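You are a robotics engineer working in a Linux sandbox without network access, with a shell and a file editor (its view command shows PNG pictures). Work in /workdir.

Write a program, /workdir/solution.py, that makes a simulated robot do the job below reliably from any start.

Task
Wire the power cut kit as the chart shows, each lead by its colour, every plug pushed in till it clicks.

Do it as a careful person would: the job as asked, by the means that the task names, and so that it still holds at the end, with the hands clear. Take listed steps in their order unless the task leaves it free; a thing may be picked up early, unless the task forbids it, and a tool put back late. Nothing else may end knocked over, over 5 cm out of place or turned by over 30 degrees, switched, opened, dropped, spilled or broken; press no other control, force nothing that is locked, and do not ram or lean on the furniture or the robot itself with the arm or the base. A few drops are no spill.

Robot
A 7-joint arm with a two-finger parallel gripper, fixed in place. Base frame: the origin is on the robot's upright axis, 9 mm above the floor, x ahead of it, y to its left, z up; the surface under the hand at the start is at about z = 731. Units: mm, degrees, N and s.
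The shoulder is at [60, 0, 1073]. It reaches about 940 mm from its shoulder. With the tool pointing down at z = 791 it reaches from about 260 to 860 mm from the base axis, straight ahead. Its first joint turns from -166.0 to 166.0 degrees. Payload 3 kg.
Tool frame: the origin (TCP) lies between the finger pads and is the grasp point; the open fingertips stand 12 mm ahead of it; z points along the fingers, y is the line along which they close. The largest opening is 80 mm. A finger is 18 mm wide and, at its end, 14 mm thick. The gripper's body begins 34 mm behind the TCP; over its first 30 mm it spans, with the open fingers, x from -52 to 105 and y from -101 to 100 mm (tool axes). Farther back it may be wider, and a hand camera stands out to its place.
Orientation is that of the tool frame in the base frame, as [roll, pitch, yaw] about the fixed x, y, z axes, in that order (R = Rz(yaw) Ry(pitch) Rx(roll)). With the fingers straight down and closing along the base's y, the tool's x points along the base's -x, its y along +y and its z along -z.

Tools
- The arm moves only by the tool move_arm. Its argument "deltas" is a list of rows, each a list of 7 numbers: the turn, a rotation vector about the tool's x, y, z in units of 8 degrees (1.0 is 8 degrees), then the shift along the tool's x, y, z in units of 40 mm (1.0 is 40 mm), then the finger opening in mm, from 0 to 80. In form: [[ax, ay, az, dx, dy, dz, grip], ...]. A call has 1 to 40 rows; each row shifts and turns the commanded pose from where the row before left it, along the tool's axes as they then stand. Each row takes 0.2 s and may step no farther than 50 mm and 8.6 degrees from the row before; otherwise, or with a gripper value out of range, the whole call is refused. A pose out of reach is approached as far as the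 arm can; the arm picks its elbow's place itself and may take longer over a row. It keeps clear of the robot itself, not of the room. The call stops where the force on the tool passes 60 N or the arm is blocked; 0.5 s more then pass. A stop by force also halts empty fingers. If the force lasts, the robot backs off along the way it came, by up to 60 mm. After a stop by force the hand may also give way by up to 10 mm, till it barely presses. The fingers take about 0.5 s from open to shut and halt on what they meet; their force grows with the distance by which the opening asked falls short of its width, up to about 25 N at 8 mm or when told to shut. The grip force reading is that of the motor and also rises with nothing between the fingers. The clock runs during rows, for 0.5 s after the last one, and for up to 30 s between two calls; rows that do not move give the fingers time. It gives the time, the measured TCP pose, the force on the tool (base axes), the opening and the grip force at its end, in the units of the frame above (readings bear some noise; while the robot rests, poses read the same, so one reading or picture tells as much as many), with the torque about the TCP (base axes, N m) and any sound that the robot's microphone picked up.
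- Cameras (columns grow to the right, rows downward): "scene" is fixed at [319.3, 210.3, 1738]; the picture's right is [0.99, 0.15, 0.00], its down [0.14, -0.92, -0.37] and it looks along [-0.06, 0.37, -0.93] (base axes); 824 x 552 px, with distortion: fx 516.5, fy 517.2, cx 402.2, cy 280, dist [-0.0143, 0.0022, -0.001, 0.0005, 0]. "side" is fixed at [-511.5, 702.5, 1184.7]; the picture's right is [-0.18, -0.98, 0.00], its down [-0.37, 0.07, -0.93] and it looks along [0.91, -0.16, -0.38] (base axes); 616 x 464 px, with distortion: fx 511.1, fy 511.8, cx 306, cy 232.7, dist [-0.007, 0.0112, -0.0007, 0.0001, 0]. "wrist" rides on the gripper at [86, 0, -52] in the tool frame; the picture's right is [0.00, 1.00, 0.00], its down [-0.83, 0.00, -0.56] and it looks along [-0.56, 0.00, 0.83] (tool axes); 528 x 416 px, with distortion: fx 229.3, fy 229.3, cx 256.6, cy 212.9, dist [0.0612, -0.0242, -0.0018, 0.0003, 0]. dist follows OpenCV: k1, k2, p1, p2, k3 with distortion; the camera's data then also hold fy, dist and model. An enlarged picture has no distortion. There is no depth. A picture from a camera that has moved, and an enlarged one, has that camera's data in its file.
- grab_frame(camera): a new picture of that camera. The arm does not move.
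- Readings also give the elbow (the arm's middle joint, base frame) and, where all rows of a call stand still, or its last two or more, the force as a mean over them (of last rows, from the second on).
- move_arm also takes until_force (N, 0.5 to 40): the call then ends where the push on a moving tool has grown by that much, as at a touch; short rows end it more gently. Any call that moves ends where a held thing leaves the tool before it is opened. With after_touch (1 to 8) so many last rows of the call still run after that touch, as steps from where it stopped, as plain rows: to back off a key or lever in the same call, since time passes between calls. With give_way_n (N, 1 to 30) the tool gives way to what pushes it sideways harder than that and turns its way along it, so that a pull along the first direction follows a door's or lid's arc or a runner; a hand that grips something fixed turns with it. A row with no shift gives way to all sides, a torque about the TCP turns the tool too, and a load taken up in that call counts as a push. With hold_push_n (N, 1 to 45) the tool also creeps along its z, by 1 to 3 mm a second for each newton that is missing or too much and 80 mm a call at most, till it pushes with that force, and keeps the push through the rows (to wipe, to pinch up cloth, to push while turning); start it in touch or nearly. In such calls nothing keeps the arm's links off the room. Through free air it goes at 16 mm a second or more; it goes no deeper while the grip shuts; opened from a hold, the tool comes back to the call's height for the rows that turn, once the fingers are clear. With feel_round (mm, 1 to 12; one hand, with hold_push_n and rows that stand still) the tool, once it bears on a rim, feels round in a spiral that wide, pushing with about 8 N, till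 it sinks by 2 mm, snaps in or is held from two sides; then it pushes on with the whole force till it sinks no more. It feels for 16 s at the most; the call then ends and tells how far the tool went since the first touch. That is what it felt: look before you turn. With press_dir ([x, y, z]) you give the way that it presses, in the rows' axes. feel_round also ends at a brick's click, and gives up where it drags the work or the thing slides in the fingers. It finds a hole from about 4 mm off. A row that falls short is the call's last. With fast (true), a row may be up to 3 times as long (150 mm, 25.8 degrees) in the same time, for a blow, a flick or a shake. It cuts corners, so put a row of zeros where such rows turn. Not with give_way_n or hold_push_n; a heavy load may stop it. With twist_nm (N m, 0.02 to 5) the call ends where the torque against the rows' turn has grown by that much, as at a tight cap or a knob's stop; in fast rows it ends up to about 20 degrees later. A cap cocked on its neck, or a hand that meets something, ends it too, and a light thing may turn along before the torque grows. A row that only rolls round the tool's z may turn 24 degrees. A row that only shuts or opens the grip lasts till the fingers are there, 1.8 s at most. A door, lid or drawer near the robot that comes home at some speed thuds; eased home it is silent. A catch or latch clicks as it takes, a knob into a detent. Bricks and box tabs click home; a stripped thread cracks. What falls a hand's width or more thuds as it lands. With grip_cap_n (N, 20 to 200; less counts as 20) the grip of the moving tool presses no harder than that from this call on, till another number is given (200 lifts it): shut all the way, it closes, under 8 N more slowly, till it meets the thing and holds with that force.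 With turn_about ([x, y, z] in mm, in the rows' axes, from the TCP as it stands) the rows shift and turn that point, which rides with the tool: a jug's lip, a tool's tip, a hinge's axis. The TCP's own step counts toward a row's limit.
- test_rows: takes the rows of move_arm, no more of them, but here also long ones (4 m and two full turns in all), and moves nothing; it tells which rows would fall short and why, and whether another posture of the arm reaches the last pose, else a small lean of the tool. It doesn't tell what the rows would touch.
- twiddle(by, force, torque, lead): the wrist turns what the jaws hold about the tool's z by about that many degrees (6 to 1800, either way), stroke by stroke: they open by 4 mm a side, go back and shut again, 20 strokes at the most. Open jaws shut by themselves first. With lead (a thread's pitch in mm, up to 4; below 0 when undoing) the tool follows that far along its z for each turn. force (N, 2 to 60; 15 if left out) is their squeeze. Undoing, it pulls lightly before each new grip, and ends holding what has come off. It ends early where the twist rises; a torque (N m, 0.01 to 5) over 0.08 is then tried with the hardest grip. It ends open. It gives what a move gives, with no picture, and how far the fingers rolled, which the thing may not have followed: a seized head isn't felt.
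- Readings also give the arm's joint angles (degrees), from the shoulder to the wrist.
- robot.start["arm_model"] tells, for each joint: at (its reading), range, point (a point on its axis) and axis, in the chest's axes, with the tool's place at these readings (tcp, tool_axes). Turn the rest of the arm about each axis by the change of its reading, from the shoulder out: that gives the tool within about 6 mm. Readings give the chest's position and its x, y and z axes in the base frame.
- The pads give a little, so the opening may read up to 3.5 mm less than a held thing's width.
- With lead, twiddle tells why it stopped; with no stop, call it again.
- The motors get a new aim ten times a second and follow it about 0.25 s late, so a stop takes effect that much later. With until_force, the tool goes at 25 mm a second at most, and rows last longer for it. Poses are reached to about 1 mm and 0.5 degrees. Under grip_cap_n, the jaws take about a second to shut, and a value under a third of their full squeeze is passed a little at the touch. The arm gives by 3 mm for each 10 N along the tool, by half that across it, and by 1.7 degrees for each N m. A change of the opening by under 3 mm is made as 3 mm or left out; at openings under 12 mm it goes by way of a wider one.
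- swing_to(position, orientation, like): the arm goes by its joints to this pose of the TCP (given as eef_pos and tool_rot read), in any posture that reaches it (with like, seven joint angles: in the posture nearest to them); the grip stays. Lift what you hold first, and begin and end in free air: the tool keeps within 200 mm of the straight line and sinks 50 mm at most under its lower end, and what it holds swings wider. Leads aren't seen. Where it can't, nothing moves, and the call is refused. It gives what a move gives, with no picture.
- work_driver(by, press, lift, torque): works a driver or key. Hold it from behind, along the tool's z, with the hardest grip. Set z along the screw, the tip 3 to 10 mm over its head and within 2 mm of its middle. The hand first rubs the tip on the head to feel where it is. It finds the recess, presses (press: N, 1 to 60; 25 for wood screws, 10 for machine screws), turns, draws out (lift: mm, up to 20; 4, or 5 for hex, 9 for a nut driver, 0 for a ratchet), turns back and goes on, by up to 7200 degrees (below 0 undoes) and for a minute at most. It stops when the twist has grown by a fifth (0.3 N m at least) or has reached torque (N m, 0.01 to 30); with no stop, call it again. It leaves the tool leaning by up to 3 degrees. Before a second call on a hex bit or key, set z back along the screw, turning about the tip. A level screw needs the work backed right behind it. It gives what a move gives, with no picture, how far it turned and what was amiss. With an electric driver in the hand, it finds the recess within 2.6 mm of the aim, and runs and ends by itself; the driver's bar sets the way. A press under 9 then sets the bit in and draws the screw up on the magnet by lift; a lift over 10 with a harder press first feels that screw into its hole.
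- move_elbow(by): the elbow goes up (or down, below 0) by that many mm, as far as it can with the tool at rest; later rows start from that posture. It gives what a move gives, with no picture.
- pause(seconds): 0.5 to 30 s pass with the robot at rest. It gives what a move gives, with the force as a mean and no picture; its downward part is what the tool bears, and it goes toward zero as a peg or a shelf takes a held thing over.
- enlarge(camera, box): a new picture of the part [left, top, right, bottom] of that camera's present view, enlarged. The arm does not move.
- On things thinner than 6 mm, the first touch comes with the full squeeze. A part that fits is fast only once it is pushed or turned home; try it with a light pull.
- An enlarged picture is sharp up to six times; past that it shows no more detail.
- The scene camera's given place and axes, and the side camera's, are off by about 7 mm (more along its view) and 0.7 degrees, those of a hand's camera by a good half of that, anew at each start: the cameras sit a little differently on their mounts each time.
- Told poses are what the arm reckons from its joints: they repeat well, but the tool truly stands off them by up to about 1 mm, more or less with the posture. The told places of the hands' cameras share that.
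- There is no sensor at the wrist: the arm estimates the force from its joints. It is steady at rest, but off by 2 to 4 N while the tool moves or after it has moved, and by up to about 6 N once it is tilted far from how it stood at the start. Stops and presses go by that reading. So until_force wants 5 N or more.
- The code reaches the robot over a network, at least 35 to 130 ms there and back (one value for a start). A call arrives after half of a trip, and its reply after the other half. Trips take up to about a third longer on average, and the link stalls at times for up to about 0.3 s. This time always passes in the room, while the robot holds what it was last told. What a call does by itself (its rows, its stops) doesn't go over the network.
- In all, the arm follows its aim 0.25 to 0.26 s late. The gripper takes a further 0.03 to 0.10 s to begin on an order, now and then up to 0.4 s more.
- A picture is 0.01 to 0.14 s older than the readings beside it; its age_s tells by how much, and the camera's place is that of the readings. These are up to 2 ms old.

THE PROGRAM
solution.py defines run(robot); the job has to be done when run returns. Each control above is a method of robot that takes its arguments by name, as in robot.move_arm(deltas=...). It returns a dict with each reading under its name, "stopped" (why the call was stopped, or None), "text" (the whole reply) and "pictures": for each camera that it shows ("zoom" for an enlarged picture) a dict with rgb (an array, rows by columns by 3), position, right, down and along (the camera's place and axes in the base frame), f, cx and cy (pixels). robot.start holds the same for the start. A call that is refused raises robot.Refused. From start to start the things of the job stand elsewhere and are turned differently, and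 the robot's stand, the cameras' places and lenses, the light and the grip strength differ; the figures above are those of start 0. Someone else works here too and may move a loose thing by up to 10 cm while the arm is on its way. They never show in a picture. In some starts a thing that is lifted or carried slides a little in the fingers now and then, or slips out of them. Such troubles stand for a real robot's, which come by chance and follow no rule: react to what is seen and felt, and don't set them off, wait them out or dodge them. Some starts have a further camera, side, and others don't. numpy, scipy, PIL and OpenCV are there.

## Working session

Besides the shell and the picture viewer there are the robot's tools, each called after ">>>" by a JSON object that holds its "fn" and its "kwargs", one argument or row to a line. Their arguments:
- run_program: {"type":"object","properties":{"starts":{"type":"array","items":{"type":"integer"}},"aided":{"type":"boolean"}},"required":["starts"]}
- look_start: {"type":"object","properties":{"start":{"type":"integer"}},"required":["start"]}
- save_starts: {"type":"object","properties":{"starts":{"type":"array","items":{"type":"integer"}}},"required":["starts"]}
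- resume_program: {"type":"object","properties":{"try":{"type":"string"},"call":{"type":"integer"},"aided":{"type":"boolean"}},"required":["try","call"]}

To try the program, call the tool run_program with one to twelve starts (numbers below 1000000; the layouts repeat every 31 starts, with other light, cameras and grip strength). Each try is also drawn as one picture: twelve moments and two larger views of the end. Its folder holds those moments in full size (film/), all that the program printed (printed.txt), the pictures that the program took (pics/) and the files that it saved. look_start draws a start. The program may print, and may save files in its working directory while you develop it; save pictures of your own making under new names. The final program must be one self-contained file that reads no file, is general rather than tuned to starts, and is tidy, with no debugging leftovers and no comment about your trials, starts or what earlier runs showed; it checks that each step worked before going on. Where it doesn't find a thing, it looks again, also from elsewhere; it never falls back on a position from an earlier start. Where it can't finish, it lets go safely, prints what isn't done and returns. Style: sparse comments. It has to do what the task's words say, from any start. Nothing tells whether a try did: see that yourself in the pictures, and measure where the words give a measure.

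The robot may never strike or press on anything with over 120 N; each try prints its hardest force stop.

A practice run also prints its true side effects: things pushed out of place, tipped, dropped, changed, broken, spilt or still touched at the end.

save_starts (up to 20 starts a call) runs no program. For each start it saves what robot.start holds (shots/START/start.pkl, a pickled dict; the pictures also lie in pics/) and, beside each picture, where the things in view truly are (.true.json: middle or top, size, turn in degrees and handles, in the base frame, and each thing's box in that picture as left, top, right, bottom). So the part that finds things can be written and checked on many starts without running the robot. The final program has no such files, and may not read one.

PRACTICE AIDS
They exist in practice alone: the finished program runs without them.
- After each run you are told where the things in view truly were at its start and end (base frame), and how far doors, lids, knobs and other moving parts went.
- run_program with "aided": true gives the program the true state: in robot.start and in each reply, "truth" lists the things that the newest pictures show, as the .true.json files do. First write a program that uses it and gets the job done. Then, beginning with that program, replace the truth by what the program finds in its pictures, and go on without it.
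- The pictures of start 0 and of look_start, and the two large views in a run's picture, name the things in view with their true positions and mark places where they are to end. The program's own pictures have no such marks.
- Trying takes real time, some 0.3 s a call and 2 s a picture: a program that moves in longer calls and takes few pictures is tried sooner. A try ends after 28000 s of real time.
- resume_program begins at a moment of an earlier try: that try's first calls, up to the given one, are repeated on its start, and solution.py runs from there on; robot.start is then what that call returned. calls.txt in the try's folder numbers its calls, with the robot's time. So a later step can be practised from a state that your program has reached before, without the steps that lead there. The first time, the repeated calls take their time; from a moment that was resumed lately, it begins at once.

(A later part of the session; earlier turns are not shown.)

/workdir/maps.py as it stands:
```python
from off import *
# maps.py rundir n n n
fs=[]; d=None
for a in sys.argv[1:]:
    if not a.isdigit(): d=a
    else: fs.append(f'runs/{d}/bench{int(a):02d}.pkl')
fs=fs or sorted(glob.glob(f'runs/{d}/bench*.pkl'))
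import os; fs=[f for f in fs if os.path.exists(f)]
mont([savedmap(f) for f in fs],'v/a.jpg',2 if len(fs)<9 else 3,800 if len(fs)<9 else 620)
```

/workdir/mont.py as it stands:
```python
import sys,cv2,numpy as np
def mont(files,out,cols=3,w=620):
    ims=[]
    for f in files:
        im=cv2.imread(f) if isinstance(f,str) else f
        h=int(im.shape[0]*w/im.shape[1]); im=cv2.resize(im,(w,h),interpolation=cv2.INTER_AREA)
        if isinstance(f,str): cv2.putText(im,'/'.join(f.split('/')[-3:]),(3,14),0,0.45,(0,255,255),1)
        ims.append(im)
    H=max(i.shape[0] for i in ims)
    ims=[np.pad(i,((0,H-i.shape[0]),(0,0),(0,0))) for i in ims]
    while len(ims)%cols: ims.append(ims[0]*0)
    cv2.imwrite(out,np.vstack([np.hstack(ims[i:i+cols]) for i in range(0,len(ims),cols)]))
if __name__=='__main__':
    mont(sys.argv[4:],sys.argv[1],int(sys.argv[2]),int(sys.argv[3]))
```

>>> {"fn": "run_program", "kwargs": {
  "starts": [222,225,231,234,239,236,224,237,238,241,246,227]
}}

```text
start 222: the program ran to its end; ended at 720 s after 522 calls; force stops 0; side effects: none; picture: runs/025_start222/film.png
truly, at the start (base frame, mm): yellow lead middle [326.0, 373.0, 743.0]; yellow plug middle [329.0, 467.0, 746.0], turned -53.0 degrees; yellow plug middle [465.0, 388.0, 746.0], turned -75.0 degrees; red lead middle [204.0, 686.0, 743.0]; red plug middle [286.0, 791.0, 746.0], turned -59.0 degrees; red plug middle [295.0, 638.0, 746.0], turned -73.0 degrees; white lead middle [504.0, 233.0, 743.0]; white plug middle [576.0, 300.0, 746.0], turned -74.0 degrees; white plug middle [588.0, 266.0, 746.0], turned -44.0 degrees; blue lead middle [455.0, 324.0, 743.0]; blue plug middle [406.0, 416.0, 747.0], turned -34.0 degrees; blue plug middle [527.0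, 411.0, 746.0], turned -1.0 degrees; green lead middle [588.0, 89.0, 743.0]; green plug middle [633.0, 197.0, 746.0], turned -58.0 degrees; green plug middle [710.0, 50.0, 746.0], turned -82.0 degrees
truly, at the end (base frame, mm): yellow lead middle [353.0, 551.0, 763.0]; yellow plug middle [353.0, 681.0, 780.0], turned -51.0 degrees; yellow plug middle [479.0, 525.0, 780.0], turned -51.0 degrees; red lead middle [392.0, 488.0, 762.0]; red plug middle [420.0, 598.0, 780.0], turned -51.0 degrees; red plug middle [505.0, 492.0, 780.0], turned -51.0 degrees; white lead middle [525.0, 338.0, 759.0]; white plug middle [532.0, 459.0, 780.0], turned -51.0 degrees; white plug middle [630.0, 337.0, 780.0], turned -51.0 degrees; blue lead middle [551.0, 302.0, 760.0]; blue plug middle [557.0, 426.0, 780.0], turned -51.0 degrees; blue plug middle [673.0, 284.0, 780.0], turned -51.0 degrees; green lead middle [597.0, 255.0, 764.0]; green plug middle [584.0, 393.0, 780.0], turned -50.0 degrees; green plug middle [726.0, 212.0, 782.0], turned -53.0 degrees
All ten plugs have clicked home.

start 225: the program ran to its end; ended at 598 s after 436 calls; force stops 0; side effects: none; picture: runs/025_start225/film.png
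truly, at the start (base frame, mm): yellow lead middle [176.0, 581.0, 750.0]; yellow plug middle [209.0, 697.0, 753.0], turned -36.0 degrees; yellow plug middle [263.0, 599.0, 753.0], turned -21.0 degrees; red lead middle [133.0, 713.0, 750.0]; red plug middle [135.0, 832.0, 753.0], turned -17.0 degrees; red plug middle [233.0, 745.0, 753.0], turned -36.0 degrees; white lead middle [352.0, 384.0, 749.0]; white plug middle [404.0, 497.0, 753.0], turned -51.0 degrees; white plug middle [449.0, 364.0, 753.0], turned -34.0 degrees; blue lead middle [381.0, 447.0, 751.0]; blue plug middle [336.0, 564.0, 753.0], turned -12.0 degrees; blue plug middle [510.0, 482.0, 753.0], turned -50.0 degrees; green lead middle [559.0, 224.0, 750.0]; green plug middle [539.0, 344.0, 753.0], turned -25.0 degrees; green plug middle [662.0, 265.0, 753.0], turned -24.0 degrees
truly, at the end (base frame, mm): yellow lead middle [263.0, 649.0, 769.0]; yellow plug middle [241.0, 776.0, 784.0], turned -42.0 degrees; yellow plug middle [395.0, 635.0, 784.0], turned -42.0 degrees; red lead middle [311.0, 591.0, 767.0]; red plug middle [321.0, 701.0, 785.0], turned -41.0 degrees; red plug middle [425.0, 609.0, 784.0], turned -42.0 degrees; white lead middle [449.0, 471.0, 767.0]; white plug middle [454.0, 583.0, 784.0], turned -42.0 degrees; white plug middle [571.0, 479.0, 784.0], turned -42.0 degrees; blue lead middle [498.0, 433.0, 767.0]; blue plug middle [483.0, 557.0, 784.0], turned -41.0 degrees; blue plug middle [623.0, 433.0, 784.0], turned -42.0 degrees; green lead middle [547.0, 396.0, 775.0]; green plug middle [512.0, 531.0, 784.0], turned -41.0 degrees; green plug middle [683.0, 369.0, 789.0], turned -44.0 degrees
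All ten plugs have clicked home.

start 231: the program ran to its end; ended at 817 s after 615 calls; force stops 0; side effects: none; picture: runs/025_start231/film.png
truly, at the start (base frame, mm): yellow lead middle [278.0, 367.0, 735.0]; yellow plug middle [204.0, 462.0, 739.0], turned 26.0 degrees; yellow plug middle [355.0, 454.0, 740.0], turned -14.0 degrees; red lead middle [102.0, 567.0, 736.0]; red plug middle [148.0, 684.0, 739.0], turned -41.0 degrees; red plug middle [173.0, 588.0, 739.0], turned -18.0 degrees; white lead middle [389.0, 374.0, 736.0]; white plug middle [463.0, 492.0, 739.0], turned -37.0 degrees; white plug middle [476.0, 327.0, 739.0], turned -74.0 degrees; blue lead middle [302.0, 429.0, 736.0]; blue plug middle [284.0, 539.0, 739.0], turned -24.0 degrees; blue plug middle [397.0, 489.0, 739.0], turned -25.0 degrees; green lead middle [436.0, 277.0, 737.0]; green plug middle [477.0, 376.0, 739.0], turned -67.0 degrees; green plug middle [555.0, 263.0, 739.0], turned -64.0 degrees
truly, at the end (base frame, mm): yellow lead middle [181.0, 592.0, 758.0]; yellow plug middle [141.0, 715.0, 773.0], turned -31.0 degrees; yellow plug middle [310.0, 607.0, 774.0], turned -34.0 degrees; red lead middle [244.0, 544.0, 752.0]; red plug middle [231.0, 658.0, 773.0], turned -33.0 degrees; red plug middle [346.0, 584.0, 773.0], turned -32.0 degrees; white lead middle [402.0, 450.0, 756.0]; white plug middle [381.0, 561.0, 774.0], turned -32.0 degrees; white plug middle [514.0, 478.0, 773.0], turned -32.0 degrees; blue lead middle [441.0, 424.0, 756.0]; blue plug middle [416.0, 538.0, 773.0], turned -33.0 degrees; blue plug middle [571.0, 442.0, 773.0], turned -35.0 degrees; green lead middle [511.0, 392.0, 759.0]; green plug middle [452.0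, 517.0, 773.0], turned -30.0 degrees; green plug middle [649.0, 393.0, 771.0], turned -35.0 degrees
All ten plugs have clicked home.

start 234: the program ran to its end; ended at 650 s after 463 calls; force stops 0; side effects: none; picture: runs/025_start234/film.png
truly, at the start (base frame, mm): yellow lead middle [262.0, 457.0, 738.0]; yellow plug middle [360.0, 558.0, 741.0], turned -60.0 degrees; yellow plug middle [331.0, 414.0, 741.0], turned -59.0 degrees; red lead middle [155.0, 564.0, 738.0]; red plug middle [185.0, 702.0, 741.0], turned -38.0 degrees; red plug middle [268.0, 523.0, 741.0], turned -60.0 degrees; white lead middle [511.0, 138.0, 737.0]; white plug middle [512.0, 274.0, 741.0], turned -16.0 degrees; white plug middle [608.0, 154.0, 742.0], turned -31.0 degrees; blue lead middle [402.0, 395.0, 738.0]; blue plug middle [396.0, 522.0, 741.0], turned -54.0 degrees; blue plug middle [536.0, 377.0, 741.0], turned -55.0 degrees; green lead middle [530.0, 150.0, 738.0]; green plug middle [565.0, 256.0, 741.0], turned -52.0 degrees; green plug middle [641.0, 158.0, 741.0], turned -52.0 degrees
truly, at the end (base frame, mm): yellow lead middle [342.0, 522.0, 759.0]; yellow plug middle [330.0, 652.0, 774.0], turned -46.0 degrees; yellow plug middle [470.0, 503.0, 774.0], turned -47.0 degrees; red lead middle [385.0, 462.0, 755.0]; red plug middle [404.0, 573.0, 774.0], turned -46.0 degrees; red plug middle [498.0, 473.0, 774.0], turned -46.0 degrees; white lead middle [530.0, 321.0, 756.0]; white plug middle [527.0, 444.0, 774.0], turned -46.0 degrees; white plug middle [635.0, 330.0, 774.0], turned -46.0 degrees; blue lead middle [557.0, 290.0, 759.0]; blue plug middle [555.0, 414.0, 774.0], turned -46.0 degrees; blue plug middle [682.0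, 281.0, 774.0], turned -47.0 degrees; green lead middle [609.0, 248.0, 762.0]; green plug middle [583.0, 384.0, 774.0], turned -45.0 degrees; green plug middle [743.0, 213.0, 775.0], turned -47.0 degrees
All ten plugs have clicked home.

start 239: the program ran to its end; ended at 708 s after 503 calls; force stops 0; side effects: none; picture: runs/025_start239/film.png
truly, at the start (base frame, mm): yellow lead middle [392.0, 401.0, 738.0]; yellow plug middle [401.0, 506.0, 740.0], turned -64.0 degrees; yellow plug middle [526.0, 395.0, 740.0], turned -69.0 degrees; red lead middle [355.0, 663.0, 737.0]; red plug middle [389.0, 785.0, 740.0], turned -62.0 degrees; red plug middle [470.0, 627.0, 740.0], turned -49.0 degrees; white lead middle [524.0, 258.0, 738.0]; white plug middle [607.0, 343.0, 740.0], turned -70.0 degrees; white plug middle [618.0, 224.0, 740.0], turned -72.0 degrees; blue lead middle [504.0, 351.0, 737.0]; blue plug middle [567.0, 418.0, 740.0], turned -102.0 degrees; blue plug middle [617.0, 323.0, 740.0], turned -70.0 degrees; green lead middle [609.0, 56.0, 737.0]; green plug middle [601.0, 162.0, 740.0], turned -23.0 degrees; green plug middle [696.0, 118.0, 741.0], turned -23.0 degrees
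truly, at the end (base frame, mm): yellow lead middle [461.0, 516.0, 756.0]; yellow plug middle [468.0, 651.0, 771.0], turned -56.0 degrees; yellow plug middle [581.0, 473.0, 771.0], turned -56.0 degrees; red lead middle [489.0, 452.0, 753.0]; red plug middle [526.0, 557.0, 772.0], turned -57.0 degrees; red plug middle [603.0, 441.0, 771.0], turned -56.0 degrees; white lead middle [595.0, 296.0, 753.0]; white plug middle [624.0, 409.0, 771.0], turned -56.0 degrees; white plug middle [712.0, 278.0, 771.0], turned -57.0 degrees; blue lead middle [631.0, 249.0, 755.0]; blue plug middle [646.0, 376.0, 771.0], turned -56.0 degrees; blue plug middle [749.0, 220.0, 771.0], turned -57.0 degrees; green lead middle [667.0, 204.0, 763.0]; green plug middle [667.0, 344.0, 771.0], turned -56.0 degrees; green plug middle [792.0, 143.0, 776.0], turned -58.0 degrees
All ten plugs have clicked home.

start 236: the program ran to its end; ended at 1692 s after 1310 calls; force stops 0; side effects: none; picture: runs/025_start236/film.png
truly, at the start (base frame, mm): yellow lead middle [332.0, 358.0, 750.0]; yellow plug middle [352.0, 428.0, 752.0], turned -65.0 degrees; yellow plug middle [458.0, 378.0, 752.0], turned -75.0 degrees; red lead middle [169.0, 655.0, 748.0]; red plug middle [198.0, 788.0, 751.0], turned -43.0 degrees; red plug middle [290.0, 603.0, 751.0], turned -78.0 degrees; white lead middle [507.0, 227.0, 748.0]; white plug middle [515.0, 307.0, 751.0], turned -51.0 degrees; white plug middle [556.0, 309.0, 751.0], turned 14.0 degrees; blue lead middle [327.0, 373.0, 749.0]; blue plug middle [398.0, 464.0, 751.0], turned -67.0 degrees; blue plug middle [430.0, 346.0, 752.0], turned -70.0 degrees; green lead middle [636.0, 99.0, 748.0]; green plug middle [601.0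, 200.0, 751.0], turned 0.0 degrees; green plug middle [699.0, 183.0, 752.0], turned -9.0 degrees
truly, at the end (base frame, mm): yellow lead middle [304.0, 571.0, 768.0]; yellow plug middle [304.0, 699.0, 783.0], turned -48.0 degrees; yellow plug middle [431.0, 536.0, 783.0], turned -51.0 degrees; red lead middle [340.0, 509.0, 763.0]; red plug middle [370.0, 614.0, 783.0], turned -51.0 degrees; red plug middle [457.0, 506.0, 783.0], turned -51.0 degrees; white lead middle [461.0, 361.0, 764.0]; white plug middle [481.0, 475.0, 783.0], turned -51.0 degrees; white plug middle [580.0, 353.0, 783.0], turned -51.0 degrees; blue lead middle [505.0, 319.0, 768.0]; blue plug middle [506.0, 444.0, 783.0], turned -51.0 degrees; blue plug middle [623.0, 299.0, 783.0], turned -51.0 degrees; green lead middle [545.0, 275.0, 769.0]; green plug middle [531.0, 413.0, 783.0], turned -50.0 degrees; green plug middle [672.0, 226.0, 788.0], turned -52.0 degrees
All ten plugs have clicked home.

start 224: the program ran to its end; ended at 799 s after 565 calls; force stops 0; side effects: none; picture: runs/025_start224/film.png
truly, at the start (base frame, mm): yellow lead middle [152.0, 613.0, 751.0]; yellow plug middle [212.0, 719.0, 750.0], turned -57.0 degrees; yellow plug middle [248.0, 570.0, 751.0], turned -107.0 degrees; red lead middle [133.0, 627.0, 749.0]; red plug middle [143.0, 724.0, 750.0], turned -60.0 degrees; red plug middle [255.0, 651.0, 750.0], turned -41.0 degrees; white lead middle [511.0, 382.0, 749.0]; white plug middle [495.0, 509.0, 750.0], turned -8.0 degrees; white plug middle [628.0, 394.0, 750.0], turned -67.0 degrees; blue lead middle [314.0, 528.0, 747.0]; blue plug middle [314.0, 626.0, 750.0], turned -40.0 degrees; blue plug middle [423.0,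 580.0, 750.0], turned -41.0 degrees; green lead middle [525.0, 324.0, 748.0]; green plug middle [539.0, 427.0, 750.0], turned -59.0 degrees; green plug middle [652.0, 331.0, 750.0], turned -56.0 degrees
truly, at the end (base frame, mm): yellow lead middle [263.0, 658.0, 772.0]; yellow plug middle [214.0, 785.0, 782.0], turned -32.0 degrees; yellow plug middle [387.0, 667.0, 782.0], turned -30.0 degrees; red lead middle [310.0, 611.0, 763.0]; red plug middle [303.0, 723.0, 782.0], turned -35.0 degrees; red plug middle [419.0, 646.0, 782.0], turned -33.0 degrees; white lead middle [472.0, 507.0, 766.0]; white plug middle [452.0, 624.0, 782.0], turned -33.0 degrees; white plug middle [583.0, 538.0, 782.0], turned -34.0 degrees; blue lead middle [515.0, 481.0, 768.0]; blue plug middle [485.0, 602.0, 782.0], turned -33.0 degrees; blue plug middle [640.0, 499.0, 782.0], turned -33.0 degrees; green lead middle [577.0, 454.0, 769.0]; green plug middle [518.0, 580.0, 782.0], turned -33.0 degrees; green plug middle [716.0, 447.0, 782.0], turned -34.0 degrees
All ten plugs have clicked home.

start 237: the program ran to its end; ended at 702 s after 525 calls; force stops 0; side effects: none; picture: runs/025_start237/film.png
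truly, at the start (base frame, mm): yellow lead middle [527.0, 246.0, 749.0]; yellow plug middle [604.0, 338.0, 750.0], turned -67.0 degrees; yellow plug middle [626.0, 189.0, 750.0], turned -99.0 degrees; red lead middle [428.0, 571.0, 746.0]; red plug middle [551.0, 590.0, 750.0], turned -105.0 degrees; red plug middle [463.0, 463.0, 750.0], turned -126.0 degrees; white lead middle [513.0, 55.0, 750.0]; white plug middle [593.0, 141.0, 751.0], turned -67.0 degrees; white plug middle [608.0, 35.0, 750.0], turned -69.0 degrees; blue lead middle [566.0, 152.0, 747.0]; blue plug middle [654.0, 220.0, 750.0], turned -86.0 degrees; blue plug middle [663.0, 96.0, 750.0], turned -86.0 degrees; green lead middle [504.0, 10.0, 747.0]; green plug middle [594.0, 54.0, 750.0], turned -92.0 degrees; green plug middle [600.0, -16.0, 751.0], turned -84.0 degrees
truly, at the end (base frame, mm): yellow lead middle [591.0, 390.0, 762.0]; yellow plug middle [657.0, 505.0, 782.0], turned -83.0 degrees; yellow plug middle [678.0, 297.0, 782.0], turned -84.0 degrees; red lead middle [586.0, 318.0, 763.0]; red plug middle [667.0, 396.0, 782.0], turned -84.0 degrees; red plug middle [682.0, 258.0, 781.0], turned -84.0 degrees; white lead middle [617.0, 114.0, 763.0]; white plug middle [687.0, 219.0, 782.0], turned -82.0 degrees; white plug middle [706.0, 63.0, 782.0], turned -83.0 degrees; blue lead middle [624.0, 84.0, 762.0]; blue plug middle [691.0, 180.0, 782.0], turned -83.0 degrees; blue plug middle [713.0, -5.0, 782.0], turned -83.0 degrees; green lead middle [632.0, 21.0, 770.0]; green plug middle [695.0, 140.0, 782.0], turned -79.0 degrees; green plug middle [718.0, -93.0, 784.0], turned -92.0 degrees
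All ten plugs have clicked home.

start 238: the program ran to its end; ended at 727 s after 531 calls; force stops 0; side effects: none; picture: runs/025_start238/film.png
truly, at the start (base frame, mm): yellow lead middle [324.0, 498.0, 744.0]; yellow plug middle [407.0, 599.0, 746.0], turned -75.0 degrees; yellow plug middle [396.0, 470.0, 747.0], turned -34.0 degrees; red lead middle [265.0, 600.0, 743.0]; red plug middle [223.0, 697.0, 746.0], turned -7.0 degrees; red plug middle [332.0, 688.0, 746.0], turned -17.0 degrees; white lead middle [473.0, 172.0, 743.0]; white plug middle [500.0, 246.0, 746.0], turned -98.0 degrees; white plug middle [611.0, 133.0, 746.0], turned -92.0 degrees; blue lead middle [397.0, 390.0, 743.0]; blue plug middle [465.0, 483.0, 746.0], turned -58.0 degrees; blue plug middle [507.0, 343.0, 746.0], turned -86.0 degrees; green lead middle [504.0, 168.0, 744.0]; green plug middle [604.0, 256.0, 746.0], turned -64.0 degrees; green plug middle [580.0, 83.0, 746.0], turned -100.0 degrees
truly, at the end (base frame, mm): yellow lead middle [372.0, 546.0, 761.0]; yellow plug middle [386.0, 676.0, 778.0], turned -58.0 degrees; yellow plug middle [493.0, 500.0, 779.0], turned -58.0 degrees; red lead middle [403.0, 477.0, 760.0]; red plug middle [442.0, 583.0, 779.0], turned -58.0 degrees; red plug middle [514.0, 466.0, 778.0], turned -59.0 degrees; white lead middle [511.0, 313.0, 759.0]; white plug middle [536.0, 432.0, 778.0], turned -58.0 degrees; white plug middle [619.0, 299.0, 778.0], turned -58.0 degrees; blue lead middle [533.0, 277.0, 764.0]; blue plug middle [556.0, 398.0, 779.0], turned -59.0 degrees; blue plug middle [655.0, 241.0, 778.0], turned -58.0 degrees; green lead middle [574.0, 224.0, 765.0]; green plug middle [578.0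, 363.0, 778.0], turned -56.0 degrees; green plug middle [698.0, 163.0, 781.0], turned -62.0 degrees
All ten plugs have clicked home.

start 241: the program ran to its end; ended at 671 s after 472 calls; force stops 0; side effects: none; picture: runs/025_start241/film.png
truly, at the start (base frame, mm): yellow lead middle [280.0, 450.0, 737.0]; yellow plug middle [350.0, 515.0, 737.0], turned -96.0 degrees; yellow plug middle [380.0, 420.0, 740.0], turned -66.0 degrees; red lead middle [103.0, 568.0, 734.0]; red plug middle [136.0, 702.0, 737.0], turned -31.0 degrees; red plug middle [209.0, 542.0, 737.0], turned -58.0 degrees; white lead middle [431.0, 282.0, 735.0]; white plug middle [513.0, 358.0, 737.0], turned -90.0 degrees; white plug middle [528.0, 238.0, 737.0], turned -74.0 degrees; blue lead middle [375.0, 387.0, 736.0]; blue plug middle [394.0, 497.0, 737.0], turned -43.0 degrees; blue plug middle [484.0, 411.0, 737.0], turned -43.0 degrees; green lead middle [451.0, 218.0, 734.0]; green plug middle [534.0, 292.0, 737.0], turned -82.0 degrees; green plug middle [550.0, 169.0, 737.0], turned -82.0 degrees
truly, at the end (base frame, mm): yellow lead middle [297.0, 567.0, 753.0]; yellow plug middle [274.0, 697.0, 769.0], turned -44.0 degrees; yellow plug middle [420.0, 548.0, 769.0], turned -45.0 degrees; red lead middle [335.0, 508.0, 750.0]; red plug middle [350.0, 618.0, 769.0], turned -45.0 degrees; red plug middle [448.0, 520.0, 769.0], turned -45.0 degrees; white lead middle [482.0, 370.0, 753.0]; white plug middle [476.0, 493.0, 769.0], turned -45.0 degrees; white plug middle [588.0, 383.0, 769.0], turned -45.0 degrees; blue lead middle [509.0, 342.0, 756.0]; blue plug middle [504.0, 465.0, 769.0], turned -45.0 degrees; blue plug middle [637.0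, 334.0, 769.0], turned -45.0 degrees; green lead middle [566.0, 302.0, 758.0]; green plug middle [532.0, 437.0, 769.0], turned -44.0 degrees; green plug middle [701.0, 268.0, 769.0], turned -47.0 degrees
All ten plugs have clicked home.

start 246: the program ran to its end; ended at 793 s after 578 calls; force stops 0; side effects: none; picture: runs/025_start246/film.png
truly, at the start (base frame, mm): yellow lead middle [273.0, 386.0, 736.0]; yellow plug middle [271.0, 485.0, 738.0], turned -42.0 degrees; yellow plug middle [370.0, 445.0, 738.0], turned -25.0 degrees; red lead middle [60.0, 576.0, 735.0]; red plug middle [84.0, 696.0, 738.0], turned -40.0 degrees; red plug middle [179.0, 571.0, 738.0], turned -72.0 degrees; white lead middle [506.0, 254.0, 736.0]; white plug middle [466.0, 335.0, 738.0], turned -22.0 degrees; white plug middle [596.0, 347.0, 738.0], turned -13.0 degrees; blue lead middle [357.0, 382.0, 735.0]; blue plug middle [365.0, 473.0, 738.0], turned -50.0 degrees; blue plug middle [450.0, 444.0, 738.0], turned -19.0 degrees; green lead middle [544.0, 262.0, 735.0]; green plug middle [495.0, 360.0, 738.0], turned -13.0 degrees; green plug middle [653.0, 333.0, 738.0], turned -32.0 degrees
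truly, at the end (base frame, mm): yellow lead middle [239.0, 575.0, 757.0]; yellow plug middle [206.0, 701.0, 772.0], turned -36.0 degrees; yellow plug middle [368.0, 580.0, 772.0], turned -37.0 degrees; red lead middle [295.0, 522.0, 754.0]; red plug middle [292.0, 637.0, 772.0], turned -37.0 degrees; red plug middle [401.0, 555.0, 772.0], turned -37.0 degrees; white lead middle [443.0, 416.0, 752.0]; white plug middle [435.0, 530.0, 772.0], turned -36.0 degrees; white plug middle [561.0, 436.0, 771.0], turned -37.0 degrees; blue lead middle [490.0, 382.0, 759.0]; blue plug middle [468.0, 505.0, 773.0], turned -36.0 degrees; blue plug middle [615.0, 396.0, 772.0], turned -36.0 degrees; green lead middle [552.0, 352.0, 758.0]; green plug middle [502.0, 480.0, 772.0], turned -36.0 degrees; green plug middle [690.0, 341.0, 770.0], turned -38.0 degrees
All ten plugs have clicked home.

start 227: the program ran to its end; ended at 720 s after 523 calls; force stops 0; side effects: none; picture: runs/025_start227/film.png
truly, at the start (base frame, mm): yellow lead middle [450.0, 437.0, 748.0]; yellow plug middle [506.0, 534.0, 750.0], turned -64.0 degrees; yellow plug middle [561.0, 423.0, 750.0], turned -65.0 degrees; red lead middle [339.0, 476.0, 746.0]; red plug middle [333.0, 572.0, 750.0], turned -42.0 degrees; red plug middle [412.0, 550.0, 750.0], turned -8.0 degrees; white lead middle [558.0, 226.0, 747.0]; white plug middle [564.0, 336.0, 750.0], turned -28.0 degrees; white plug middle [618.0, 289.0, 750.0], turned -7.0 degrees; blue lead middle [496.0, 415.0, 747.0]; blue plug middle [545.0, 516.0, 750.0], turned -58.0 degrees; blue plug middle [608.0, 409.0, 750.0], turned -61.0 degrees; green lead middle [680.0, 111.0, 747.0]; green plug middle [734.0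, 216.0, 750.0], turned -64.0 degrees; green plug middle [796.0, 75.0, 751.0], turned -74.0 degrees
truly, at the end (base frame, mm): yellow lead middle [447.0, 560.0, 769.0]; yellow plug middle [448.0, 690.0, 783.0], turned -51.0 degrees; yellow plug middle [574.0, 531.0, 784.0], turned -53.0 degrees; red lead middle [488.0, 494.0, 767.0]; red plug middle [515.0, 606.0, 783.0], turned -51.0 degrees; red plug middle [600.0, 498.0, 783.0], turned -51.0 degrees; white lead middle [606.0, 350.0, 765.0]; white plug middle [626.0, 467.0, 783.0], turned -51.0 degrees; white plug middle [724.0, 344.0, 783.0], turned -51.0 degrees; blue lead middle [642.0, 309.0, 771.0]; blue plug middle [651.0, 435.0, 784.0], turned -51.0 degrees; blue plug middle [767.0, 291.0, 783.0], turned -52.0 degrees; green lead middle [689.0, 264.0, 773.0]; green plug middle [677.0, 402.0, 783.0], turned -51.0 degrees; green plug middle [819.0, 218.0, 786.0], turned -53.0 degrees
All ten plugs have clicked home.
```

```bash
cd /workdir && python3 summ.py 025
```

```text
222>  1:yR+ 2:yL+ 3:wL+ 4:wR+ 5:gR+ 6:gL+ 7:rRD17 8:rR+ 9:rL+ 10:bRC17 11:bR+ 12:bL+ chk10 OK 720s
224>  1:gR+ 2:gL+ 3:wRC25 4:wLD33 5:wL+ 6:wR+ 7:rR+ 8:rL+ 9:yL+ 10:yR+ 11:bRD53 12:bR+ 13:bLD16 14:bL+ chk10 OK 799s
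225>  1:bL+ 2:bR+ 3:wL+ 4:wR+ 5:gR+ 6:gL+ 7:rR+ 8:rL+ 9:yL+ 10:yR+ chk10 OK 598s
227>  1:wL+ 2:wR+ 3:gR+ 4:gL+ 5:yL+ 6:yR+ 7:bR+ 8:bLD61!met 9:rRD24 10:rR+ 11:rL+ 12:bLD61 13:bL+ chk10 OK 720s
231>  1:gR+ 2:gL---+ 3:yL+ 4:yR+ 5:wR+ 6:bR+ 7:bL+ 8:rRD36 9:rR+ 10:rL+ 11:wLC50!snag 12:wLC49 13:wLT 14:wL+ chk10 OK 817s
234>  1:yL+ 2:yR+ 3:wL+ 4:wR+ 5:gR+ 6:gL+ 7:bR+ 8:bL+ 9:rR+~ 10:rL+ chk10 OK 650s
236>  1:gL+ 2:gRC34 3:gR+ 4:rR+ 5:rL+ 6:wLD25 7:wL~+ 8:wR+ 9:yLT 10:yLD69 11:yL+ 12:yR+ 13:bRD178!snag 14:bRD193!snag 15:bRD148!snag~ 16:bRD190!met 17:bLD126!snag 18:bLD116!snag 19:bRD209!snag 20:bRD158!snag 21:bLD103!snag 22:bRD164!snag 23:bRD161!snag~ 24:bRC41 25:bR!bad 26:bR!bad 27:bLD215 28:bRT~ 29:bLC23 30:bL!bad 31:bL!bad 32:bLT 33:bR~+ 34:bL+ chk10 OK 1692s
237>  1:yL+ 2:wL+ 3:wR+ 4:gR+ 5:gLD16~ 6:gL+ 7:yRT 8:yR+ 9:bL+ 10:bR+ 11:rR+ 12:rL+ chk10 OK 702s
238>  1:gR+ 2:gL+ 3:wL+ 4:wRC76 5:wR+ 6:yL+ 7:bR+ 8:yR+~ 9:rR+ 10:rL+ 11:bLD41 12:bL+ chk10 OK 727s
239>  1:wR+ 2:yL+ 3:yR+ 4:wL+ 5:bR+ 6:gR+ 7:gL+ 8:bLC41 9:bL+ 10:rRD73 11:rR+ 12:rL+ chk10 OK 708s
241>  1:wL+ 2:wR+ 3:gR+ 4:gL+ 5:bR+ 6:bL+~ 7:yL+ 8:yR+ 9:rR+ 10:rL+ chk10 OK 671s
246>  1:yL+ 2:yRC33 3:yR+ 4:wR+ 5:wL+ 6:gR+ 7:gLD15 8:gL+ 9:bR+ 10:bLD187 11:bL+ 12:rRD17 13:rR+ 14:rL+ chk10 OK 793s
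```

```bash
cd /workdir && cp -r src v/src025; python3 maps.py 025_start236 1 4 6 9 10 11 12 13 14 17 24 25 26 28 30 && python3 - <<'E'
import cv2,glob
from mont import mont
mont([cv2.imread(f'runs/025_start{s}/film.png')[600:,700:1220] for s in (237,238,231)],'v/b.jpg',3,620)
E
ls runs/025_start237/film
```

```text
00_0s.png
01_22s.png
02_59s.png
03_88s.png
04_115s.png
05_169s.png
06_211s.png
07_299s.png
08_372s.png
09_463s.png
10_641s.png
11_702s.png
```

```bash
cd /workdir && ls && ls runs | tail -30 && wc -l src/*.py && cat build.sh
```

```text
__pycache__
base.py
build.sh
cam.py
ed.py
exp_head.py
geo.py
maps.py
mkexp.py
mont.py
off.py
pics
pokes.py
pushes.py
runs
seg.sh
shots
solution.py
src
start0
summ.py
t1.py
t10.py
t11.py
t12.py
t13.py
t14.py
t15.py
t16.py
t2.py
t3.py
t4.py
t5.py
t6.py
t7.py
t8.py
t9.py
v
020_start152
020_start153
020_start154
020_start155
021_start153
022_start153
023_start126
023_start127
023_start128
023_start130
023_start133
023_start137
023_start173
023_start180
023_start181
023_start182
023_start186
024_start133
025_start222
025_start224
025_start225
025_start227
025_start231
025_start234
025_start236
025_start237
025_start238
025_start239
025_start241
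025_start246
  311 src/a_core.py
  223 src/b_kit.py
  253 src/c_leads.py
   19 src/collect.py
  258 src/d_plan.py
   76 src/debug.py
  302 src/e_job.py
 1442 total
#!/bin/sh
cd /workdir; cat src/[a-z]_*.py "$@" > solution.py; python3 -m py_compile solution.py
```

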